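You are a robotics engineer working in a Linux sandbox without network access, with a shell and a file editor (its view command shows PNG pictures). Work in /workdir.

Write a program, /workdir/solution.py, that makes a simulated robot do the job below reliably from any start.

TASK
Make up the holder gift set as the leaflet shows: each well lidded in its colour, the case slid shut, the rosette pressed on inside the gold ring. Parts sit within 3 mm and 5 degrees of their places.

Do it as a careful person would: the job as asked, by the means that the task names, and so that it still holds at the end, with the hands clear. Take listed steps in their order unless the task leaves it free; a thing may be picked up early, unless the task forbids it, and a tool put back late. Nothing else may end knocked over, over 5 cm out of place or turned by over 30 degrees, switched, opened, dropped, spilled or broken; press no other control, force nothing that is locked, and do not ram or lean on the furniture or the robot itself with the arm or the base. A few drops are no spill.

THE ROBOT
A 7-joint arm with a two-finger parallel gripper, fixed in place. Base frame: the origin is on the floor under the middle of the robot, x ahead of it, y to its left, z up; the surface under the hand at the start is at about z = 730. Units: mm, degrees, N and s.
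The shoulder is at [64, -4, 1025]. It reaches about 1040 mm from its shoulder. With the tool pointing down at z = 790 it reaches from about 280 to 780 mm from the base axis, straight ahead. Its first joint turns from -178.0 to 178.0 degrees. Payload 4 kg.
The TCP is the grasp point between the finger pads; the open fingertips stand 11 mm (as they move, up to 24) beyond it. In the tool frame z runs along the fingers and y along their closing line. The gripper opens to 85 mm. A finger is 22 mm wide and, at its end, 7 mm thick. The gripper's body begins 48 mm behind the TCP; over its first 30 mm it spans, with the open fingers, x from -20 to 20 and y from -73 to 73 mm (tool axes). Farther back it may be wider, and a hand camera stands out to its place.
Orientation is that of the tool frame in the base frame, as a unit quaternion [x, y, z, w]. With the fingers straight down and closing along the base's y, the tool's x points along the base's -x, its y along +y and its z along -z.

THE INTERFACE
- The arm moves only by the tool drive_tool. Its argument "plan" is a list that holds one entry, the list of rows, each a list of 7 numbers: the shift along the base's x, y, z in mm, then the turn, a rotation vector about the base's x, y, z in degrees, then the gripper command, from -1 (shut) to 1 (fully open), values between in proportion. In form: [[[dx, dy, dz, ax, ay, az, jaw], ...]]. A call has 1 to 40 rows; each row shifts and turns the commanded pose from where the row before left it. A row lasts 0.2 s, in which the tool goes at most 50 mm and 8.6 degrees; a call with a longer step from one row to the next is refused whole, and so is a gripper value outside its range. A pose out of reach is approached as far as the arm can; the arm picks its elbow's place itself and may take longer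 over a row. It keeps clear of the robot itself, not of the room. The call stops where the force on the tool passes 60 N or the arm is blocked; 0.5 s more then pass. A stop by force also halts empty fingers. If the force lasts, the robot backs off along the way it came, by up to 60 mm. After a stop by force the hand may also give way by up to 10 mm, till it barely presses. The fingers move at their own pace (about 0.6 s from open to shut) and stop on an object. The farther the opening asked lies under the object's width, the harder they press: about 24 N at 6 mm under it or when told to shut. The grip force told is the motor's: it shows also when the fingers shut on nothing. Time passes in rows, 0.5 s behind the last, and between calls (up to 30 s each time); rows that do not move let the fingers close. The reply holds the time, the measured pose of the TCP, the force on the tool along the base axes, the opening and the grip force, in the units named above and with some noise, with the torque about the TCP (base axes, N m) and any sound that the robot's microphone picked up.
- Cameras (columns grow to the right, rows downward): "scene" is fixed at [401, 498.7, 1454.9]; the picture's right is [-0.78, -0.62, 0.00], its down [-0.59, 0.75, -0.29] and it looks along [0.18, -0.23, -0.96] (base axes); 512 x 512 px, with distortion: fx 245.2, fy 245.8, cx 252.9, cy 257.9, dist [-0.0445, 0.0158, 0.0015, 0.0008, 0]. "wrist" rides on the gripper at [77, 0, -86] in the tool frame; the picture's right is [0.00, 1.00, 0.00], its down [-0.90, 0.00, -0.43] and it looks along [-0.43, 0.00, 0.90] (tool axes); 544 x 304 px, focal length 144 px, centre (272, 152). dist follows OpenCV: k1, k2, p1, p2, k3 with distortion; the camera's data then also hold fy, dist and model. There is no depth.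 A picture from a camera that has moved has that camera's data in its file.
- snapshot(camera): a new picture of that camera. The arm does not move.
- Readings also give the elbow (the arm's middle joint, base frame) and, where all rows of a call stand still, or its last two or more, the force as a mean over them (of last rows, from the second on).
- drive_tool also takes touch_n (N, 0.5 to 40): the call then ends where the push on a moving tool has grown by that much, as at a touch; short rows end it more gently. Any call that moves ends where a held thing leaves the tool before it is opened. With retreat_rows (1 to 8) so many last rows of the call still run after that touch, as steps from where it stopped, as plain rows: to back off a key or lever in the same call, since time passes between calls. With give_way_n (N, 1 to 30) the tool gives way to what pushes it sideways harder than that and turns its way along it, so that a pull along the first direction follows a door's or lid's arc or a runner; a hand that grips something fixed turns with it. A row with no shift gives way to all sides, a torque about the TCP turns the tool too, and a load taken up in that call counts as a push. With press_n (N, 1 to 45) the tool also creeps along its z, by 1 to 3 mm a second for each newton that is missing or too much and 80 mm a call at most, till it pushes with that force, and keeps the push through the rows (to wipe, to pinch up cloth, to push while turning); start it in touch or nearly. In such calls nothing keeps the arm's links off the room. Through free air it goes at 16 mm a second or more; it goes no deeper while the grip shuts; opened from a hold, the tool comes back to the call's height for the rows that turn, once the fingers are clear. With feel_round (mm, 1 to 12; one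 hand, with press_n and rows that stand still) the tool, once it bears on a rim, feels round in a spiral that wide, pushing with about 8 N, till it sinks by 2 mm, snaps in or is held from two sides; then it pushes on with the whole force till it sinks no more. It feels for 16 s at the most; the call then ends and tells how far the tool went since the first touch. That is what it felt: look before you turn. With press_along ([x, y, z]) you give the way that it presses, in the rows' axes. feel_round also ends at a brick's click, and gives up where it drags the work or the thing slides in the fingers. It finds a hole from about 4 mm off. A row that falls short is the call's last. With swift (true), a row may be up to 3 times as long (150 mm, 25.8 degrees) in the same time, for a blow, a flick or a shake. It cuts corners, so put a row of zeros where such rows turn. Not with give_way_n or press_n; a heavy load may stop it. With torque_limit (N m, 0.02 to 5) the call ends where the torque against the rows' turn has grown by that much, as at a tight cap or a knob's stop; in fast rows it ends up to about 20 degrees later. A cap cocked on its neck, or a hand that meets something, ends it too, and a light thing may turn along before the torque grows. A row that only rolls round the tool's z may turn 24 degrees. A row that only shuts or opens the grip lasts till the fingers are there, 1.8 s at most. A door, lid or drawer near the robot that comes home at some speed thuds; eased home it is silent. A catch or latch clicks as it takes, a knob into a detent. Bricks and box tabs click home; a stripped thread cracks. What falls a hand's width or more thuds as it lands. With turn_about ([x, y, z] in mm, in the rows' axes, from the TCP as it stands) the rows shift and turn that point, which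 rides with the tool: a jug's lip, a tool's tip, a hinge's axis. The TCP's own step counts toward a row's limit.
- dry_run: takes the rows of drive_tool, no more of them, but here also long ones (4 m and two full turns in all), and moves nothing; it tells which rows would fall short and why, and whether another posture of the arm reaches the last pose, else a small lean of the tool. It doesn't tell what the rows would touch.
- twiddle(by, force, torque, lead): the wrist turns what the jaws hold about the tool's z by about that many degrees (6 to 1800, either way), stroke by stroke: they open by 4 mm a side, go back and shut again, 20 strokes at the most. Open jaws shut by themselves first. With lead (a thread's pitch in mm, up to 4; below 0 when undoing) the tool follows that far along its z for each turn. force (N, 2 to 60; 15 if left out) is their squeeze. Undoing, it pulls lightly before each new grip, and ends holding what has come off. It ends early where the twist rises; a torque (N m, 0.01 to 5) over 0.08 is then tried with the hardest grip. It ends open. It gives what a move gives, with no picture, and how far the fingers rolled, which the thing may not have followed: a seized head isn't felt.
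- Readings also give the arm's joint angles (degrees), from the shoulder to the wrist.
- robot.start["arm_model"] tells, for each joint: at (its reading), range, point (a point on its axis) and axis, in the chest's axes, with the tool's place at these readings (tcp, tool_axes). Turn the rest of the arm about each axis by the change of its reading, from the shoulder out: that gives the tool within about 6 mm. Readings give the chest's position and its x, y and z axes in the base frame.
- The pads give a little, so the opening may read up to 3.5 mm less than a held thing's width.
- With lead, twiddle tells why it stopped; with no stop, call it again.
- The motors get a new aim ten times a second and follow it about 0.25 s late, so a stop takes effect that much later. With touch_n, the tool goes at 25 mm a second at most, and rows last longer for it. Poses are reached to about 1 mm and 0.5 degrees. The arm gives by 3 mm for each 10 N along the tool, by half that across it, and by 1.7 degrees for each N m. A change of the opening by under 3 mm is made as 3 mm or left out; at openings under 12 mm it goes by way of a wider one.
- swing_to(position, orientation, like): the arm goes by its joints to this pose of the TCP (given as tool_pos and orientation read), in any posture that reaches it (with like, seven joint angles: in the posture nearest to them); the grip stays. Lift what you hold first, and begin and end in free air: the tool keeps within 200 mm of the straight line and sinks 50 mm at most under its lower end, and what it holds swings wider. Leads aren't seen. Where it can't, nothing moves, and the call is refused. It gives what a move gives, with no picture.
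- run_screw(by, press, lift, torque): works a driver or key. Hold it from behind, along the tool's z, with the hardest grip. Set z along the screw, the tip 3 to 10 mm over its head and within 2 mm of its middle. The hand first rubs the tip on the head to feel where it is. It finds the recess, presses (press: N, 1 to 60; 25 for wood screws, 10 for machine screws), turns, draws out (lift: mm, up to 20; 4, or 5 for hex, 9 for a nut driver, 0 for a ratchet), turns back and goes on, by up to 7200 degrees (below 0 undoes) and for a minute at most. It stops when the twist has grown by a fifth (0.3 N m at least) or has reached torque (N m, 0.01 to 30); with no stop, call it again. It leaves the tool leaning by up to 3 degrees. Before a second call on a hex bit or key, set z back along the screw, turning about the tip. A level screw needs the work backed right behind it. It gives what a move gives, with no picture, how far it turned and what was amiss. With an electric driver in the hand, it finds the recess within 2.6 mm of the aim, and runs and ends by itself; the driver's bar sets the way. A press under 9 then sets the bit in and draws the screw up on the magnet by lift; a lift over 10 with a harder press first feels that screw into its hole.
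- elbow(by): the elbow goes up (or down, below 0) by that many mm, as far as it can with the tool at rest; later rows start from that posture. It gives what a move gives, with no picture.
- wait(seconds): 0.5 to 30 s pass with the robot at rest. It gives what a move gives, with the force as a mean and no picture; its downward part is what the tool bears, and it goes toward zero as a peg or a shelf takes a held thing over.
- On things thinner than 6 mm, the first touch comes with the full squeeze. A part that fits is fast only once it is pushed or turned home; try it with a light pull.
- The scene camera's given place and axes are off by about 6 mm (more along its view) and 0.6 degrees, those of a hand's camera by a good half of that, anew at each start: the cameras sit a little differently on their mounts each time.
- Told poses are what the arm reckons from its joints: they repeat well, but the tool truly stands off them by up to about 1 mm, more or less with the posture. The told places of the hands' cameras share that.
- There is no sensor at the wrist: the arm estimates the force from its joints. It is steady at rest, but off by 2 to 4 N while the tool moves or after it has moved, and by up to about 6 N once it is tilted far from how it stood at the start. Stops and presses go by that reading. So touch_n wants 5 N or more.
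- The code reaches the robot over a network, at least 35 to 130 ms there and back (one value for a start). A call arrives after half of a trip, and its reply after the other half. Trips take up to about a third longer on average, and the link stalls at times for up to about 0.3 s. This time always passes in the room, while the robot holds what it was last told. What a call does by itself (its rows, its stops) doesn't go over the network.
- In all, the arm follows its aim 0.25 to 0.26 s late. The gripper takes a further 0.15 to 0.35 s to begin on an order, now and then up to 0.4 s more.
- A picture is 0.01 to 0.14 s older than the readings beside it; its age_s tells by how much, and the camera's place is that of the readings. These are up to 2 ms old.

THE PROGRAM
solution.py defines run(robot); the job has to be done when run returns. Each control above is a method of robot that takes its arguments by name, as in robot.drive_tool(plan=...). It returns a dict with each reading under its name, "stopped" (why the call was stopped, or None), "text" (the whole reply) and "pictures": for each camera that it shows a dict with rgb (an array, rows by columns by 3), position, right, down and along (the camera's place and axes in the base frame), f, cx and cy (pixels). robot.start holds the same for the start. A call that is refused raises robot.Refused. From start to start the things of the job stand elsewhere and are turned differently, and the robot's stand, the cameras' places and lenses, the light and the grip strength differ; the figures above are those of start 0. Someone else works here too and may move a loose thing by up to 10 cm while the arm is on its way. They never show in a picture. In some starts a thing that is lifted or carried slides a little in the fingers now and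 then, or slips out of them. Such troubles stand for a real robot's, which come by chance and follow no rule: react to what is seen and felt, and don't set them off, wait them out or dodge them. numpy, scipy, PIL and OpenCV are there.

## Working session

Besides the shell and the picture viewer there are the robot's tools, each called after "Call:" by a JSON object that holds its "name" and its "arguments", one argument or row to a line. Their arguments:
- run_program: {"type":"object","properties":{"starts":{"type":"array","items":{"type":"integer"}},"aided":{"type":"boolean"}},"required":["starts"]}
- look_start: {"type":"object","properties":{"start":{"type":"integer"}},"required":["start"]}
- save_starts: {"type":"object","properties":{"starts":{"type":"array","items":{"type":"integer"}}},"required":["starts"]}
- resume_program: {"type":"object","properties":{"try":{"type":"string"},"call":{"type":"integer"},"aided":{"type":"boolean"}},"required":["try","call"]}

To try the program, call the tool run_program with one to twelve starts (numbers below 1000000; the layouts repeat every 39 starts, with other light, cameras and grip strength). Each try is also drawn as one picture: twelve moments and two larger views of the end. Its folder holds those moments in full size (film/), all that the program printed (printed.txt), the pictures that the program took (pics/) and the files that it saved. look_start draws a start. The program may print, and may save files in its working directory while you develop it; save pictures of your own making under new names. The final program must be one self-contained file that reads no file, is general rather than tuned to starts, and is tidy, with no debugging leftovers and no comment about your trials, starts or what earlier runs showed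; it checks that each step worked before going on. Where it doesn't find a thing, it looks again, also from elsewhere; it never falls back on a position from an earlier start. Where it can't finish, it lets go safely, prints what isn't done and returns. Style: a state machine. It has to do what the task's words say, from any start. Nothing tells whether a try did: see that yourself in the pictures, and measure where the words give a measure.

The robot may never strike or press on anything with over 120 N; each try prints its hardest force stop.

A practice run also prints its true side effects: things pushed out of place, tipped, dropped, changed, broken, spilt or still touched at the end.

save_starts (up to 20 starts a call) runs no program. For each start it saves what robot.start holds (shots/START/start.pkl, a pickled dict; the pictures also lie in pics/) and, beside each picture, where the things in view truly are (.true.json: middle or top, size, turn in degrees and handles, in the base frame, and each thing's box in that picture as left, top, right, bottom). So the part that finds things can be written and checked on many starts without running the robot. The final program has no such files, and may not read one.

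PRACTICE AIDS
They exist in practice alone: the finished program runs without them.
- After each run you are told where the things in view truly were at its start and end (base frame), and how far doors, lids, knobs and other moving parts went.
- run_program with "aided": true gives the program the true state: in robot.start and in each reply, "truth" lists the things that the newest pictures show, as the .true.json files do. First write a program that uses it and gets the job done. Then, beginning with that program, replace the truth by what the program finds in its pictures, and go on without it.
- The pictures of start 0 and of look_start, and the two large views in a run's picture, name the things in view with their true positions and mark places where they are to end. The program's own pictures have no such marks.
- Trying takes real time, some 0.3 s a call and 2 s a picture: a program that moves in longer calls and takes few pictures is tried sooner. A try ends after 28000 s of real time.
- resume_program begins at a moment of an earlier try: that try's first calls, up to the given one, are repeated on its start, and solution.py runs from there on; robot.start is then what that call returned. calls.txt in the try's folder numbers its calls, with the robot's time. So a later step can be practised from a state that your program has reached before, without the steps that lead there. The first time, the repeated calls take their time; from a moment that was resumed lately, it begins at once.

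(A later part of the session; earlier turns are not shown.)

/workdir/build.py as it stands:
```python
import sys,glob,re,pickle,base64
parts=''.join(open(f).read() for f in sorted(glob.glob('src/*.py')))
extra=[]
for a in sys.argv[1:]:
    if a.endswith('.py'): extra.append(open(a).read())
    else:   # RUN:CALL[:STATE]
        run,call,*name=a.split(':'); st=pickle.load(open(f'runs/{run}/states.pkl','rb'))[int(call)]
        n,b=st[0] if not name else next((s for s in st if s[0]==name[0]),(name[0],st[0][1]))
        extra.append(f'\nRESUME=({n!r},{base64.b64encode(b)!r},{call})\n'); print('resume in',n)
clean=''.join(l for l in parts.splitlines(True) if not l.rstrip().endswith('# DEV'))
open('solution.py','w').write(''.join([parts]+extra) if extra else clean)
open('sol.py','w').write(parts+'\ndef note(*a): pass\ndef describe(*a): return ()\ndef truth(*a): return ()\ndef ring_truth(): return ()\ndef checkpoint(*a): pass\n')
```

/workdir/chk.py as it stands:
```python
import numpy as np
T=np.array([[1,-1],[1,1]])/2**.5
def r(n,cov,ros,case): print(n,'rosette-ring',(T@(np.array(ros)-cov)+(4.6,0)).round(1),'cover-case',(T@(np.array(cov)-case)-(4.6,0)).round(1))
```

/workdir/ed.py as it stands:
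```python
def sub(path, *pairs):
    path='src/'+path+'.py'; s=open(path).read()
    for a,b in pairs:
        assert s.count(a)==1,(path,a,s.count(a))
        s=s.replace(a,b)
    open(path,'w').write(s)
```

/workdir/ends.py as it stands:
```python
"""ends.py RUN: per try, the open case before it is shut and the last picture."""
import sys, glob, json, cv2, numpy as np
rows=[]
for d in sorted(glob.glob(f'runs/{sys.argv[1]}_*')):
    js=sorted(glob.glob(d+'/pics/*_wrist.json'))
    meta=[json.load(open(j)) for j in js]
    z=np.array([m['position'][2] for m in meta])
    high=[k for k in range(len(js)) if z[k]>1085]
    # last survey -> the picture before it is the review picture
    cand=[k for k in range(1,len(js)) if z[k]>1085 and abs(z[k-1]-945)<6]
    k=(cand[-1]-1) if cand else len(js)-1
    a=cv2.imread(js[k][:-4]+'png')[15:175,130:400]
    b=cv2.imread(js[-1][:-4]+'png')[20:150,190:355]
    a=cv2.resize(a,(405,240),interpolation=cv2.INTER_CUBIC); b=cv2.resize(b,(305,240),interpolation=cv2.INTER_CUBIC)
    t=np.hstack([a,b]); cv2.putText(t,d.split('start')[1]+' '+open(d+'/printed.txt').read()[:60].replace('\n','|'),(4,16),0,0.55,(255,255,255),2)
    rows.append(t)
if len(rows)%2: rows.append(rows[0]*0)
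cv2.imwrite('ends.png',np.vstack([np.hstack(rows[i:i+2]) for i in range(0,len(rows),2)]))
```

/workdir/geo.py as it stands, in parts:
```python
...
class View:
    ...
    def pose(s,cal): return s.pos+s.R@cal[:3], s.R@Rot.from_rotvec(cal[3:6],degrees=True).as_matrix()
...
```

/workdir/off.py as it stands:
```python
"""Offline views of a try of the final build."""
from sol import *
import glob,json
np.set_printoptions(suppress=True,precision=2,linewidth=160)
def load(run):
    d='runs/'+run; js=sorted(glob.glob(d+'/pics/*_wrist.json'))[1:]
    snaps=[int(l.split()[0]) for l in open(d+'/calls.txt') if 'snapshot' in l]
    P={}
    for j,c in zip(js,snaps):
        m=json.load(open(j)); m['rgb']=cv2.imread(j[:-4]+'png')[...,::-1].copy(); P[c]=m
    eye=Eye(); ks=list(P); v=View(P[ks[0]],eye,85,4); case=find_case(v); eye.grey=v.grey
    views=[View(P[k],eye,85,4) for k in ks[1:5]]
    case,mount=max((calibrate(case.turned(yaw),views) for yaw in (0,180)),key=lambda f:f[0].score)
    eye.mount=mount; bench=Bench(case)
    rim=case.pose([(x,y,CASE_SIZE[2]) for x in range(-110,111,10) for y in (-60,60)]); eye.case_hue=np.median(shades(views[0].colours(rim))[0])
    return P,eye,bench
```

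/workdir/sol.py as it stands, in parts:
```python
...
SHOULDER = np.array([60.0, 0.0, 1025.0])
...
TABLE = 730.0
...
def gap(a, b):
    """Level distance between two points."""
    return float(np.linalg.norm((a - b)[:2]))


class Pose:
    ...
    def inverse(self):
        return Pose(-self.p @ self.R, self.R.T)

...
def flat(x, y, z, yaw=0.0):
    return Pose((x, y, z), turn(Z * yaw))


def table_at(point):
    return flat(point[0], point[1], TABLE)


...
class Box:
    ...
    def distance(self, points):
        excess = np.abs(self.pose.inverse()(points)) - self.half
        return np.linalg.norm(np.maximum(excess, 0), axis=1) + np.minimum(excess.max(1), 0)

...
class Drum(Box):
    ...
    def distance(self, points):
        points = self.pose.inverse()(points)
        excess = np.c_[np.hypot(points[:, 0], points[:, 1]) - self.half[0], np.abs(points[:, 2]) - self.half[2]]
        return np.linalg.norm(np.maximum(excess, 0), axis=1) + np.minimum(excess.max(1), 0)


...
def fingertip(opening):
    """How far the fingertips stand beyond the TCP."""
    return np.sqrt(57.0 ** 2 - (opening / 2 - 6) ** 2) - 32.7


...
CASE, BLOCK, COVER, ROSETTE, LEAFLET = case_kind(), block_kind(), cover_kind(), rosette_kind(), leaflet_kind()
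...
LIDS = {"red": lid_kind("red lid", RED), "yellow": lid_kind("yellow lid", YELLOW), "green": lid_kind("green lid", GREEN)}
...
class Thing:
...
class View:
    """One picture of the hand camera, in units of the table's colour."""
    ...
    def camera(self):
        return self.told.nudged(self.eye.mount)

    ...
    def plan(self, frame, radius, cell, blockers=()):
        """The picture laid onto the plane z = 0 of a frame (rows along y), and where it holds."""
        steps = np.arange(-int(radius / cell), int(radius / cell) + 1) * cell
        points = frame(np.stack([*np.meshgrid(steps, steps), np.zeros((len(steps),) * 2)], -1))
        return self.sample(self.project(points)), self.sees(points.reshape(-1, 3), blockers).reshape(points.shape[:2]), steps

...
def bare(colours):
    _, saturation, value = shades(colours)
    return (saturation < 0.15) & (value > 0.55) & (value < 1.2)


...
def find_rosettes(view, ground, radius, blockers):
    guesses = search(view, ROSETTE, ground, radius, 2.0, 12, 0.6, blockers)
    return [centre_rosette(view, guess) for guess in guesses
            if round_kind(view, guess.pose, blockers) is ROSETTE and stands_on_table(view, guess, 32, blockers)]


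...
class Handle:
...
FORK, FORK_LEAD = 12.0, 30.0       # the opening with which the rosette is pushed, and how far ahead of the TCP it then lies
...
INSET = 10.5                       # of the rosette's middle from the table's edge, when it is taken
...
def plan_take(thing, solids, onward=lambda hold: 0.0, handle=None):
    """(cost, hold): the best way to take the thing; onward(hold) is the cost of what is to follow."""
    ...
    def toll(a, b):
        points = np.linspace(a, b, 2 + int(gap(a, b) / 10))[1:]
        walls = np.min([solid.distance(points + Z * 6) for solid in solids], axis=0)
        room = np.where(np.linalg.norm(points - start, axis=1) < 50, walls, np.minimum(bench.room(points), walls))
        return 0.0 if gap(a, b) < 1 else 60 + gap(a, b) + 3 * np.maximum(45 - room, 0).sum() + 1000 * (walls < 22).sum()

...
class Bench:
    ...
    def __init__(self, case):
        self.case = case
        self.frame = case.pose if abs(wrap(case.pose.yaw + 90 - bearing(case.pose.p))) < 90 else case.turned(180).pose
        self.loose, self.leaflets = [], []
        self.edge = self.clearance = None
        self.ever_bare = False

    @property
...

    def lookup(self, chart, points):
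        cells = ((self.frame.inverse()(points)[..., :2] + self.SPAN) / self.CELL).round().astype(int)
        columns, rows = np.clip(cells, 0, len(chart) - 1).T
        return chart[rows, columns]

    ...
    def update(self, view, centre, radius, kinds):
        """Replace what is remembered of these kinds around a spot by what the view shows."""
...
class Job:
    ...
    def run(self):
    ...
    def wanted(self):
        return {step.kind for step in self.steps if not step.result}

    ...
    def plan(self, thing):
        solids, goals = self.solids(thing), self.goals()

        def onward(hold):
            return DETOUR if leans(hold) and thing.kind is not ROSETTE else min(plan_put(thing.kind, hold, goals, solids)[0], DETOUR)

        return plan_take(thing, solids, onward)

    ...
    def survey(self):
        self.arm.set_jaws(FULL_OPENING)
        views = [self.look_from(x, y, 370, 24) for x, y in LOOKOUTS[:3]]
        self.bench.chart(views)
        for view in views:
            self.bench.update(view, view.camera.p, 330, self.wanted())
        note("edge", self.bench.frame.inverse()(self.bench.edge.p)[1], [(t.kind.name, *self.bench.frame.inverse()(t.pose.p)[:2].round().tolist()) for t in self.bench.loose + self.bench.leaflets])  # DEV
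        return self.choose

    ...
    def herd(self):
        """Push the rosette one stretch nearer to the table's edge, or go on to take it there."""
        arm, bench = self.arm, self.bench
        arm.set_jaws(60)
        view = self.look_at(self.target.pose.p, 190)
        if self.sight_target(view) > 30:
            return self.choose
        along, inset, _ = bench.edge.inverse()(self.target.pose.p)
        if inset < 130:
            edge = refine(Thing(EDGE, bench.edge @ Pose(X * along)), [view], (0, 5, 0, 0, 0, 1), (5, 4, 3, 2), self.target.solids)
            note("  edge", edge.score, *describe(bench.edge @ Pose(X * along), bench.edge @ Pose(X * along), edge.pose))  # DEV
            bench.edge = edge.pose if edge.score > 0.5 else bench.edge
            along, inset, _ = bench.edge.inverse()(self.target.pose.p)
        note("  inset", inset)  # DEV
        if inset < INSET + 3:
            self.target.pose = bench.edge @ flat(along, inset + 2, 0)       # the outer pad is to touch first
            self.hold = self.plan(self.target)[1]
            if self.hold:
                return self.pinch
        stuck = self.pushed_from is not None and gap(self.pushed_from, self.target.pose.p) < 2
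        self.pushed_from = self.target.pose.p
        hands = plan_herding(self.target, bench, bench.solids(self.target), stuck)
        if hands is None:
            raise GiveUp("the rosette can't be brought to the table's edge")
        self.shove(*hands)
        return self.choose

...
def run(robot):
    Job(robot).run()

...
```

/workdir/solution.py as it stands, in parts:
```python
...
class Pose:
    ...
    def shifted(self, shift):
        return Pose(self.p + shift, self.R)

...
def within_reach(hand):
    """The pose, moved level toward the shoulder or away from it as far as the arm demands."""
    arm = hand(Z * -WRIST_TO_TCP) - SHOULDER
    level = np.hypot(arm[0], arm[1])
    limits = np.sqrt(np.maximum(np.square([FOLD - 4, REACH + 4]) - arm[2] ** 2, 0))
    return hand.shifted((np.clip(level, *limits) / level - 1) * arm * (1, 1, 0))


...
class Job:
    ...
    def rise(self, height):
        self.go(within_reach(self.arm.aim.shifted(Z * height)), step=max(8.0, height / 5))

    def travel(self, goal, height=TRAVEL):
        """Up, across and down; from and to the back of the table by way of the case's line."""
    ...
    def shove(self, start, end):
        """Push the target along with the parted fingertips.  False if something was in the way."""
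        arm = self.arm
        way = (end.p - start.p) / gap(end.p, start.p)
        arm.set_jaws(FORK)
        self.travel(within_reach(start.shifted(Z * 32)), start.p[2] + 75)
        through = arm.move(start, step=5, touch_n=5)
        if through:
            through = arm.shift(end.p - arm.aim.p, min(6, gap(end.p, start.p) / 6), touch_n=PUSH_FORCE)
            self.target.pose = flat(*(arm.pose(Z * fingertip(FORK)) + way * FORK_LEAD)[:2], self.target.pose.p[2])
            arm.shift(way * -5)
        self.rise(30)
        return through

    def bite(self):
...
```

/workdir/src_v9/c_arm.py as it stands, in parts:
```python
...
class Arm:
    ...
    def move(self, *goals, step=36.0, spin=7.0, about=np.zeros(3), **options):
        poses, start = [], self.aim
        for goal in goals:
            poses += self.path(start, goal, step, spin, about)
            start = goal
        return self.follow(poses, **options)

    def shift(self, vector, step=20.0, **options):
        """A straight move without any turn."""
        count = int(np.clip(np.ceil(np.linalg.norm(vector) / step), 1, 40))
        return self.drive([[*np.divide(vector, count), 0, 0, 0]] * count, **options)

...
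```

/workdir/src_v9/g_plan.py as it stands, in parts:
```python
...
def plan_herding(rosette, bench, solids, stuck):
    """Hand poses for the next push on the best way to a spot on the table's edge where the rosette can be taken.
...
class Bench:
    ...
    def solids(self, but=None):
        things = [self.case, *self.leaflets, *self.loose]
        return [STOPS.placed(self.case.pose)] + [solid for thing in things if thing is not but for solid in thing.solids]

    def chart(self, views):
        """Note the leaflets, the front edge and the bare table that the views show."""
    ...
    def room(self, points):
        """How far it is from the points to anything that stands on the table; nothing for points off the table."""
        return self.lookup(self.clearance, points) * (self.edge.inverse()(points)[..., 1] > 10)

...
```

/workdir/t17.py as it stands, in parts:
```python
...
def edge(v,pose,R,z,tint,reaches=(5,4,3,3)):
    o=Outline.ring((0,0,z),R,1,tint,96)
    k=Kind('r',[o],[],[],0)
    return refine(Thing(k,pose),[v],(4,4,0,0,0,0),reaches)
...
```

View /workdir/tmp.png

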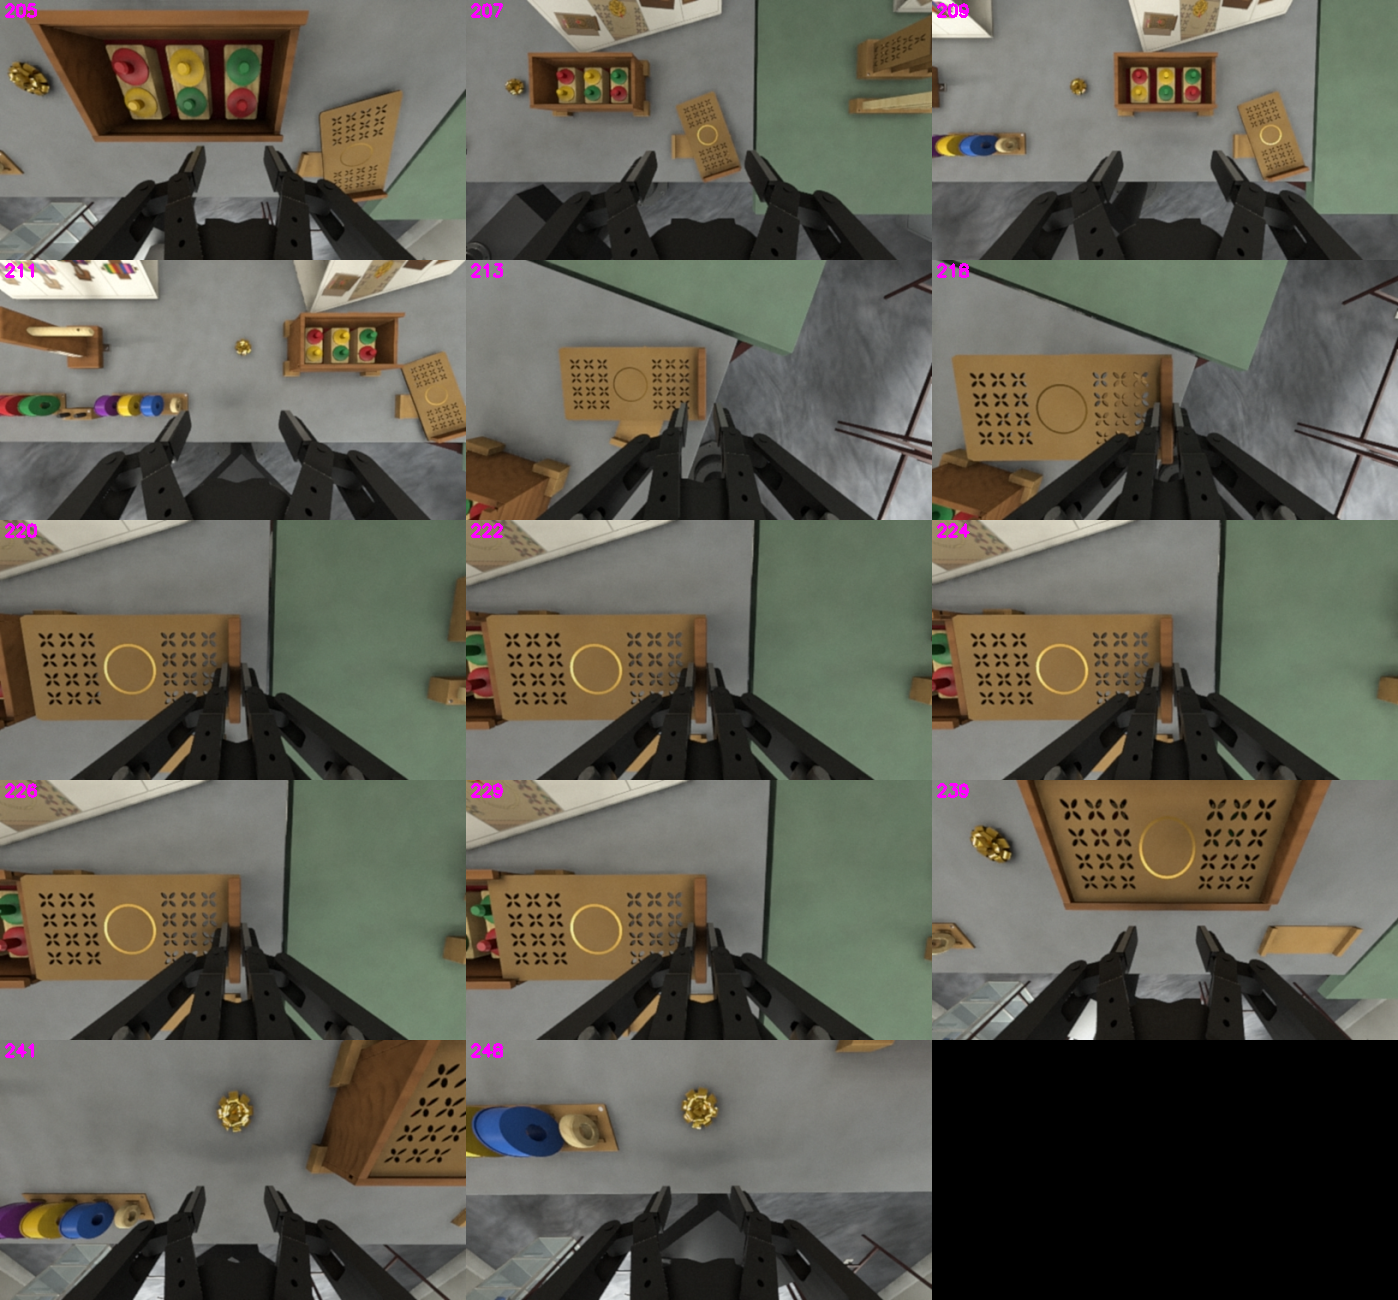

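```bash
cd /workdir && sed -n '64,82p;204,217p;256,290p' src/g_plan.py; cat > t37.py <<'E'
from off import *
import sys
P,eye,bench=load(sys.argv[1]); ks=list(P)
for grp in (ks[5:8],[int(a) for a in sys.argv[2:5]]):
    bench.chart([View(P[k],eye,85,4) for k in grp])
print('edge',bench.frame.inverse()(bench.edge.p), 'base',bench.frame.inverse()(np.array([0,0,730.])), 'shoulder',bench.frame.inverse()(SHOULDER))
c=bench.clearance[40:160,20:220]
cv2.imwrite('tmp.png',cv2.resize(np.clip(c*3,0,255).astype(np.uint8)[::-1],None,fx=4,fy=4,interpolation=cv2.INTER_NEAREST))
for k in [int(a) for a in sys.argv[5:]]:
    v=View(P[k],eye,60,4); r=find_rosettes(v,table_at(v.camera.p),130,bench.bulk)[0]
    h=plan_herding(r,bench,bench.solids(),False)
    print(k,bench.frame.inverse()(r.pose.p),'room',bench.room(r.pose.p[None]),h and [bench.frame.inverse()(x.p) for x in h],h and 180-h[0].tilt)
E
python3 t37.py 132_start11067 207 209 211 241 248 255 267
```

```text
def hand_points(opening, spacing):
    return np.concatenate([link.lattice(spacing) for link in fingers(opening)] + [part.lattice(2.1 * spacing) for part in HAND_BODY])


def strain(hand):
    """A cost for how awkward a pose is for the arm."""
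    length, roll = stretch(hand), abs(roll_of(hand))
    if not FOLD < length < REACH or roll > MAX_ROLL or hand.R[:2, 2] @ (hand.p - SHOULDER)[:2] < -0.5 * gap(hand.p, SHOULDER):
        return np.inf
    return 0.08 * roll + 0.5 * max(length - (REACH - 20), 0) + max(FOLD + 30 - length, 0)


def crowding(hand, opening, solids, spacing=14):
    """A cost for how near the hand comes to the solids."""
    points = hand(hand_points(opening, spacing))
    gaps = np.array([solid.distance(points).min() for solid in solids
                     if solid.distance(hand.p[None])[0] < 200] + [np.inf])
    return np.inf if gaps.min() < 0 else 0.6 * (np.maximum(10 - gaps, 0) ** 2).sum()

def plan_shove(start, end, solids, run_up=16, backs=(0, 180), pitches=range(-45, 46, 5)):
    """(cost, (from, to)): hand poses with which the parted fingertips push a rosette, or its like, from start to end."""
    way = (end - start) / gap(end, start)
    options = []
    for back, pitch, lean in itertools.product(backs, pitches, (-8, 0, 8)):
        axes = hand_axes(heading(way) + back, pitch, lean)
        rise = 2.5 + 11 * abs(axes[2, 0]) + (FORK / 2 + 7.5) * abs(axes[2, 1])
        hands = [Pose(spot - way * lead + Z * rise - axes[:, 2] * fingertip(FORK), axes)
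                 for spot, lead in ((start, FORK_LEAD + run_up + abs(pitch) / 4), (end, FORK_LEAD))]
        options.append((abs(pitch) + 4 * abs(lean) + sum(map(strain, hands)), hands))
    return cheapest(options, lambda hands: sum(crowding(hands[0].shifted(share * (hands[1].p - hands[0].p)), FORK, solids)
                                               for share in np.linspace(0, 1, 5)))




def plan_herding(rosette, bench, solids, stuck):
    """Hand poses for the next push on the best way to a spot on the table's edge where the rosette can be taken.

    A rosette that sticks to the table is not forced toward the edge, over which it might jump.
    """
    def toll(a, b):
        points = np.linspace(a, b, 2 + int(gap(a, b) / 10))[1:]
        walls = np.min([solid.distance(points + Z * 6) for solid in solids], axis=0)
        room = np.where(np.linalg.norm(points - start, axis=1) < 50, walls, np.minimum(bench.room(points), walls))
        return 0.0 if gap(a, b) < 1 else 60 + gap(a, b) + 3 * np.maximum(45 - room, 0).sum() + 1000 * (walls < 22).sum()

    start = rosette.pose.p
    x, y, _ = bench.edge.inverse()(start)
    bends = [start] + [start + turn(Z * angle) @ (X * length) for angle in range(0, 360, 30) for length in (70, 150)]
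    bends = [(toll(start, bend), bend) for bend in bends if bend is start or bench.edge.inverse()(bend)[1] > 40]
    routes = []
    for along in x + np.arange(-360, 361, 40):
        spot = bench.edge @ flat(along, INSET, 0)
        grip = plan_take(Thing(ROSETTE, spot), solids)[0] + 20 * max(60 - bench.room(spot(Y * 20)), 0)
        if along == x and y > INSET and not (stuck and y < 60):
            routes.append((grip + toll(start, spot.p), spot.p))
        gate = spot(Y * 45)
        if gap(gate, start) > 20:
            routes += [(grip + cost + toll(bend, gate) + toll(gate, spot.p), gate if bend is start else bend) for cost, bend in bends]

    for cost, end in sorted(routes, key=lambda route: route[0])[:60]:
        if gap(start, end) > 240:
            end = start + (end - start) * 180 / gap(start, end)
        hands = plan_shove(start, end, solids)[1]
        if cost < np.inf and hands:
            return hands
    return None

edge [   0. -276.    0.] base [-221.71 -573.29    0.  ] shoulder [-179.12 -531.02  295.  ]
241 [-252.87    8.31    0.  ] room [0.] [array([-240.8,   52.7,   26.8]), array([-284.36, -107.49,   26.8 ])] 0.0
248 [-291.1  -134.31    0.  ] room [124.15] [array([-253.74, -107.47,   26.8 ]), array([-386.73, -203.  ,   26.8 ])] 0.0
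255 [-409.02 -220.21    0.  ] room [34.86] [array([-409.02, -174.21,   26.8 ]), array([-409.02, -235.5 ,   26.8 ])] 1.2074182791366184e-06
267 [-528.67 -219.02    0.  ] room [23.88] [array([-528.67, -173.02,   26.8 ]), array([-528.67, -235.5 ,   26.8 ])] 1.2074182791366184e-06
```

View /workdir/tmp.png

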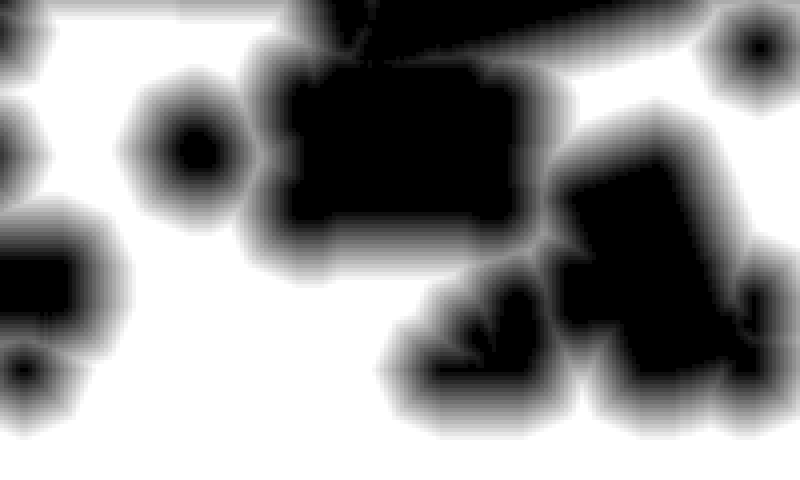

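```bash
cd /workdir && cp -r src src_v10 && python3 - <<'E'
from ed import sub
sub('g_plan',("""        self.edge = self.clearance = None
        self.ever_bare = False
""","""        self.edge = self.clearance = self.leeway = None
        self.ever_bare = self.seen = self.explained = False
"""),
("""    def lookup(self, chart, points):
""","""    def note_clutter(self, view):
        \"\"\"Clutter is whatever has been in view, but never as bare table or as a known thing.\"\"\"
        image, clear, steps = view.plan(self.frame, self.SPAN, self.CELL, self.bulk)
        cells = self.frame(np.stack([*np.meshgrid(steps, steps), np.full(clear.shape, 5.0)], -1).reshape(-1, 3))
        known = np.min([solid.distance(cells) for solid in self.solids()], axis=0) < 16
        outside = self.edge.inverse()(cells)[:, 1] < 15
        self.seen |= clear
        self.explained |= clear & bare(image) | (known | outside).reshape(clear.shape)
        free = cv2.medianBlur((self.explained | ~self.seen).astype(np.uint8), 5)
        self.leeway = self.CELL * cv2.distanceTransform(free, cv2.DIST_L2, 3)

    def lookup(self, chart, points):
"""),
("""        return 0.0 if gap(a, b) < 1 else 60 + gap(a, b) + 3 * np.maximum(45 - room, 0).sum() + 1000 * (walls < 22).sum()
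""","""        return 60 + gap(a, b) + 3 * np.maximum(45 - room, 0).sum() + 1000 * (walls < 22).sum() + brushing(a, b)

    def brushing(a, b):
        way = (b - a) / gap(a, b)
        hand = np.linspace(a - way * (FORK_LEAD + 20), b, 6 + int(gap(a, b) / 10))
        return (np.maximum(65 - bench.lookup(bench.leeway, hand), 0) ** 2).sum()
"""),
("""    def toll(a, b):
        points =""","""    def toll(a, b):
        if gap(a, b) < 1:
            return 0.0
        points ="""))
sub('h_job',("""            self.bench.update(view, view.camera.p, 330, self.wanted())
""","""            self.bench.update(view, view.camera.p, 330, self.wanted())
            self.bench.note_clutter(view)
"""),
("""        along, inset, _ = bench.edge.inverse()(self.target.pose.p)
        if inset < 130:
""","""        bench.note_clutter(view)
        along, inset, _ = bench.edge.inverse()(self.target.pose.p)
        if inset < 130:
"""))
E
python3 build.py; grep -n "^FORK\|^INSET\|^FOLD\|FOLD\b.*=" src/*.py | head -5; cat > t38.py <<'E'
"""Herding routes, simulated on the charts of a try."""
from off import *
import sys
def prepare(run):
    P,eye,bench=load(run); ks=list(P); wanted={BLOCK,COVER,ROSETTE,*LIDS.values()}
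    trip=[i for i in range(5,len(ks)-2) if all(P[ks[i+j]]['position'][2]>1080 for j in range(3))]
    for i in (trip[0],trip[-1]):
        views=[View(P[k],eye,85,4) for k in ks[i:i+3]]; bench.chart(views)
        if i!=trip[0]: bench.loose=[]; wanted={COVER,ROSETTE}
        for v in views: bench.update(v,v.camera.p,330,wanted); bench.note_clutter(v)
    ros=max([t for t in bench.loose if t.kind is ROSETTE],key=lambda t:t.score); bench.loose=[]
    return P,eye,bench,ros
def route(bench,ros):
    out=[];worst=999;p=ros.pose.p
    for _ in range(10):
        r=Thing(ROSETTE,flat(*p[:2],TABLE)); along,inset,_=bench.edge.inverse()(p); out.append(bench.frame.inverse()(p)[:2].round().astype(int).tolist())
        if inset<INSET+3 and plan_take(Thing(ROSETTE,bench.edge@flat(along,inset+2,0)),bench.solids())[1]: return out,worst
        h=plan_herding(r,bench,bench.solids(),False)
        if h is None: return out+['NONE'],worst
        way=(h[1].p-h[0].p)/gap(h[1].p,h[0].p)
        worst=min(worst,bench.lookup(bench.leeway,np.linspace(h[0].p,h[1].p,20)).min())
        p=h[1](Z*fingertip(FORK))+way*FORK_LEAD; p[2]=TABLE
    return out+['LOOP'],worst
if __name__=='__main__':
    P,eye,bench,ros=prepare(sys.argv[1])
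    print([(x,round(plan_take(Thing(ROSETTE,bench.edge@flat(x,INSET,0)),bench.solids())[0],0)) for x in range(-440,300,40)])
    print(route(bench,ros))
    f=lambda c:cv2.resize(np.clip(c[40:160]*3,0,255).astype(np.uint8)[::-1],None,fx=3,fy=3,interpolation=cv2.INTER_NEAREST)
    cv2.imwrite('tmp.png',np.vstack([f(bench.clearance),f(bench.leeway)]))
E
python3 t38.py 132_start11067
```

```text
src/a_head.py:18:FOLD, REACH = 255.0, 716.0    # how near to the shoulder and how far from it the wrist centre may be
src/g_plan.py:53:FORK, FORK_LEAD = 12.0, 30.0       # the opening with which the rosette is pushed, and how far ahead of the TCP it then lies
src/g_plan.py:55:INSET = 10.5                       # of the rosette's middle from the table's edge, when it is taken
[(-440, np.float64(4.0)), (-400, np.float64(14.0)), (-360, inf), (-320, inf), (-280, inf), (-240, inf), (-200, inf), (-160, inf), (-120, inf), (-80, inf), (-40, inf), (0, inf), (40, np.float64(16.0)), (80, np.float64(4.0)), (120, np.float64(3.0)), (160, np.float64(3.0)), (200, np.float64(3.0)), (240, np.float64(3.0)), (280, np.float64(2.0))]
([[-253, 9], [-214, -136], [-45, -196], [35, -221], [35, -266]], np.float32(90.725006))
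```

View /workdir/tmp.png

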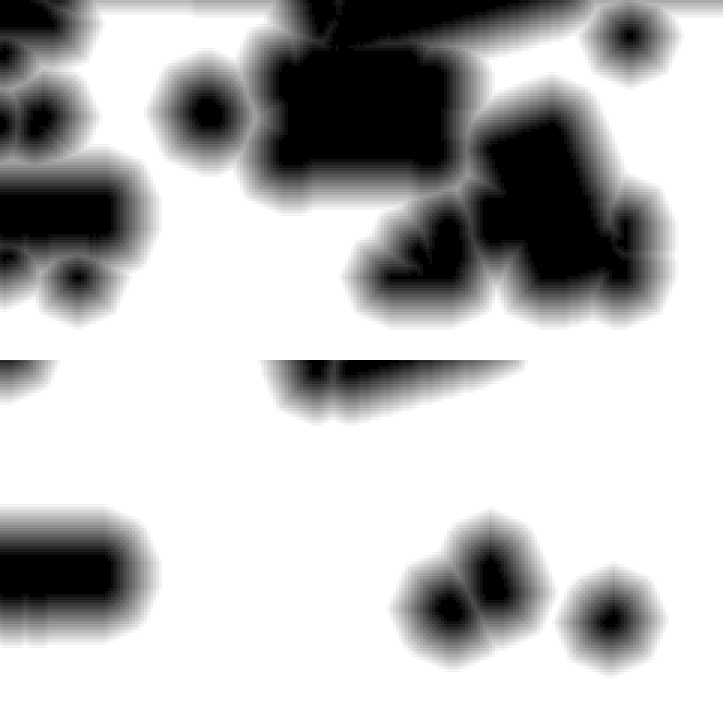

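```bash
cd /workdir && cat > t39.py <<'E'
from t38 import *
import os,sol
from multiprocessing import Pool
def one(run):
    cv2.setNumThreads(1)
    try: P,eye,bench,ros=prepare(run)
    except Exception as e: return run,repr(e)
    new=route(bench,ros); real=bench.leeway; look=bench.lookup
    class B(Bench): pass
    import t38
    orig=t38.plan_herding
    def old(r,b,s,st):
        b.leeway=real*0+999
        try: return orig(r,b,s,st)
        finally: b.leeway=real
    t38.plan_herding=old; o=route(bench,ros); t38.plan_herding=orig
    return int(run.split('start')[1])%39,'old',len(o[0]),o[0][-1],int(o[1]),'new',len(new[0]),new[0][0],new[0][-1],int(new[1])
if __name__=='__main__':
    runs=[r for r in sorted(os.listdir('runs')) if r[:3] in ('129','130','131','132')]
    with Pool(2) as p:
        for r in p.imap(one,runs,1): print(*r,flush=True)
E
OMP_NUM_THREADS=1 OPENBLAS_NUM_THREADS=1 timeout 575 python3 t39.py
```

```text
24 old 3 [-304, -266] 109 new 3 [-304, 41] [-304, -266] 109
35 old 3 [-273, -263] 83 new 3 [-273, 83] [-273, -263] 83
36 old 4 [-242, -263] 171 new 4 [-242, 173] [-242, -263] 171
37 old 3 [-219, -262] 191 new 3 [-219, -11] [-219, -262] 191
38 old 5 [19, -266] 73 new 5 [-246, 18] [19, -266] 73
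130_start11037 ValueError('max() iterable argument is empty')
1 old 3 [-276, -265] 25 new 3 [-356, -205] [-306, -265] 59
2 old 3 [-300, -262] 114 new 3 [-300, 68] [-300, -262] 114
3 old 3 [-312, -266] 105 new 3 [-312, 9] [-312, -266] 105
4 old 3 [-279, -265] 133 new 3 [-228, 47] [-279, -265] 133
5 old 3 [-343, -262] 71 new 3 [-143, -148] [-343, -262] 71
6 old 3 [-96, -266] 228 new 3 [-176, -252] [-96, -266] 228
7 old 4 [-371, -265] 47 new 4 [-236, 155] [-354, -265] 62
8 old 2 [-235, -262] 176 new 2 [-235, -52] [-235, -262] 176
9 old 2 [-292, -262] 124 new 2 [-292, -23] [-292, -262] 124
10 old 3 [-264, -263] 148 new 3 [-184, -116] [-264, -263] 148
11 old 4 [-69, -262] 178 new 4 [-278, -21] [-69, -262] 178
131_start11049 ValueError('max() iterable argument is empty')
13 old 2 [-236, -265] 176 new 2 [-236, -32] [-236, -265] 176
14 old 3 [-231, -266] 66 new 3 [-311, -181] [-231, -266] 66
15 old 3 [-348, -262] 66 new 3 [-308, 13] [-348, -262] 66
16 old 3 [-283, -263] 128 new 3 [-163, -131] [-283, -263] 128
17 old 3 [-371, -265] 47 new 4 [-251, -64] [-69, -265] 172
18 old 3 [-349, -266] 52 new 3 [-389, -20] [-349, -265] 63
19 old 4 [-346, -262] 71 new 4 [-211, 158] [-346, -262] 71
20 old 3 [-295, -266] 119 new 3 [-295, 72] [-295, -266] 119
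21 old 3 [-389, -266] 28 new 4 [-269, -29] [37, -266] 162
22 old 2 [-345, -266] 71 new 2 [-345, -162] [-345, -266] 71
23 old 3 [-277, -263] 138 new 3 [-277, 46] [-277, -263] 138
132_start11062 ValueError('max() iterable argument is empty')
26 old 3 [-302, -262] 114 new 3 [-182, -31] [-302, -262] 114
27 old 3 [-266, -262] 75 new 3 [-266, 147] [-266, -262] 75
28 old 4 [-388, -266] 28 new 5 [-387, 38] [42, -266] 52
29 old 2 [-235, -263] 176 new 2 [-235, -30] [-235, -263] 176
30 old 4 [-412, -266] 9 new 5 [-253, 9] [35, -266] 90
31 old 3 [-266, -266] 121 new 3 [-266, 71] [-266, -266] 121
32 old 2 [-266, -265] 148 new 2 [-266, -46] [-266, -265] 148
33 old 6 [73, -266] 119 new 6 [-185, 71] [73, -266] 119
```

```bash
cd /workdir && python3 - <<'E'
from ed import sub
sub('h_job',("""        self.travel(within_reach(start.shifted(Z * 32)), start.p[2] + 75)
        through = arm.move(start, step=5, touch_n=5)
""","""        self.travel(within_reach(start.shifted(Z * 75)), start.p[2] + 75)
        through = arm.move(within_reach(start.shifted(Z * 32)), step=5, touch_n=9) and arm.move(start, step=5, touch_n=5)
"""),
("""            arm.shift(way * -5)
        self.rise(30)
""","""            arm.shift(way * -5)
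            self.rise(30)
        self.rise(45)
"""))
E
python3 build.py; awk 'length>140' solution.py | wc -l; cp solution.py final_v8.py
python3 - <<'E'
from chk import r
r(11058,(563,247),(561,250),(560,250));r(11059,(563,389),(561,393),(560,392));r(11060,(563,389),(559,391),(560,392))
r(11062,(564,319),(560,321),(560,321));r(11063,(564,318),(561,321),(561,322));r(11064,(562,388),(561,390),(559,391))
r(11065,(563,246),(559,251),(559,250));r(11066,(670,353),(666,356),(666,356));r(11068,(597,352),(594,357),(595,356))
r(11069,(563,387),(558,391),(559,391));r(11070,(598,211),(595,213),(595,214))
E
python3 ends.py 132 >/dev/null; sed -n '/def move/,/def shift/p' src/c_arm.py
```

```text
0
11058 rosette-ring [1.1 0.7] cover-case [-0.4  0. ]
11059 rosette-ring [0.4 1.4] cover-case [-0.4  0. ]
11060 rosette-ring [ 0.4 -1.4] cover-case [-0.4  0. ]
11062 rosette-ring [ 0.4 -1.4] cover-case [-0.4  1.4]
11063 rosette-ring [0.4 0. ] cover-case [ 0.3 -0.7]
11064 rosette-ring [2.5 0.7] cover-case [-0.4  0. ]
11065 rosette-ring [-1.8  0.7] cover-case [1.1 0. ]
11066 rosette-ring [-0.3 -0.7] cover-case [0.3 0.7]
11068 rosette-ring [-1.1  1.4] cover-case [-0.4 -1.4]
11069 rosette-ring [-1.8 -0.7] cover-case [1.1 0. ]
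11070 rosette-ring [ 1.1 -0.7] cover-case [-0.4  0. ]
    def move(self, *goals, step=36.0, spin=7.0, about=np.zeros(3), **options):
        poses, start = [], self.aim
        for goal in goals:
            poses += self.path(start, goal, step, spin, about)
            start = goal
        return self.follow(poses, **options)

    def shift(self, vector, step=20.0, **options):
```

View /workdir/ends.png

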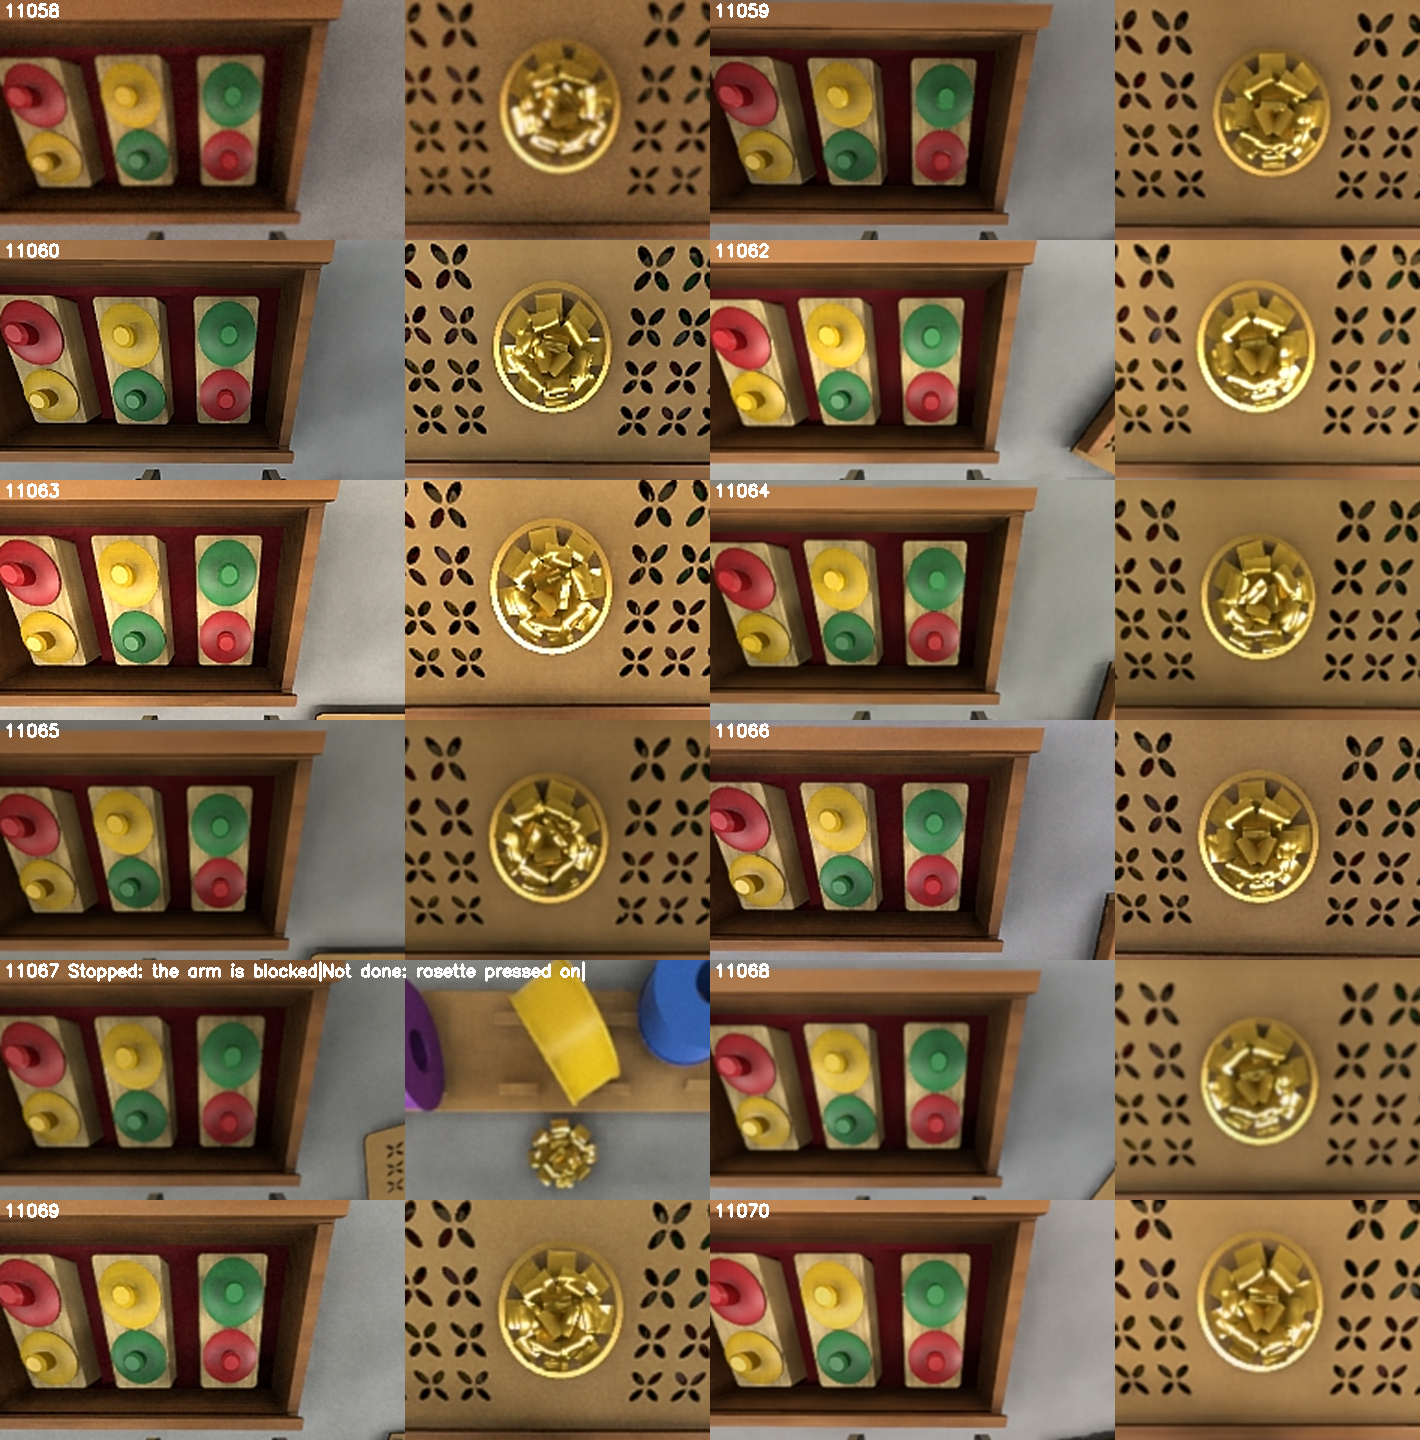

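Call:
{"name": "run_program", "arguments": {
  "starts": [11067]
}}

```text
start 11067: the program ran to its end; ended at 573 s after 336 calls; force stops 0; side effects: none; picture: runs/133_start11067/film.png
truly, at the start (base frame, mm): waxed holder block middle [313.0, 505.0, 746.0], turned -72.0 degrees; waxed holder block middle [252.0, 385.0, 746.0], turned -19.0 degrees; waxed holder block middle [337.0, 265.0, 746.0], turned 166.0 degrees; knobbed lid middle [368.0, 172.0, 743.0], turned -41.0 degrees; knobbed lid middle [451.0, 66.0, 743.0], turned -39.0 degrees; knobbed lid middle [510.0, -5.0, 743.0], turned 93.0 degrees; knobbed lid middle [455.0, 491.0, 743.0], turned -125.0 degrees; knobbed lid middle [563.0, 64.0, 743.0], turned 31.0 degrees; knobbed lid middle [452.0, 205.0, 743.0], turned -110.0 degrees; sliding fretwork lid middle [679.0, -63.0, 748.0], turned -115.0 degrees; stick-on rosette middle [387.0, 433.0, 740.0], turned 47.0 degrees; presentation case middle [561.0, 250.0, 766.0], turned -45.0 degrees
truly, at the end (base frame, mm): waxed holder block middle [610.0, 200.0, 752.0], turned -135.0 degrees; waxed holder block middle [510.0, 300.0, 752.0], turned -135.0 degrees; knobbed lid middle [526.0, 314.0, 775.0], turned -41.0 degrees; knobbed lid middle [625.0, 215.0, 775.0], turned 109.0 degrees; knobbed lid middle [496.0, 286.0, 775.0], turned -141.0 degrees; knobbed lid middle [595.0, 185.0, 775.0], turned -111.0 degrees; sliding fretwork lid middle [564.0, 247.0, 802.0], turned -45.0 degrees; stick-on rosette middle [561.0, 250.0, 806.0], turned 82.0 degrees; presentation case middle [560.0, 250.0, 766.0], turned -45.0 degrees; leaflet middle [818.0, 346.0, 863.0], turned -29.0 degrees
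```

```bash
cd /workdir && python3 - <<'E'
from ed import sub
sub('h_job',("""            self.rise(30)
        self.rise(45)
""","""        self.rise(70)
"""))
E
python3 build.py; cp solution.py final_v8.py
```

```text
(no output)
```

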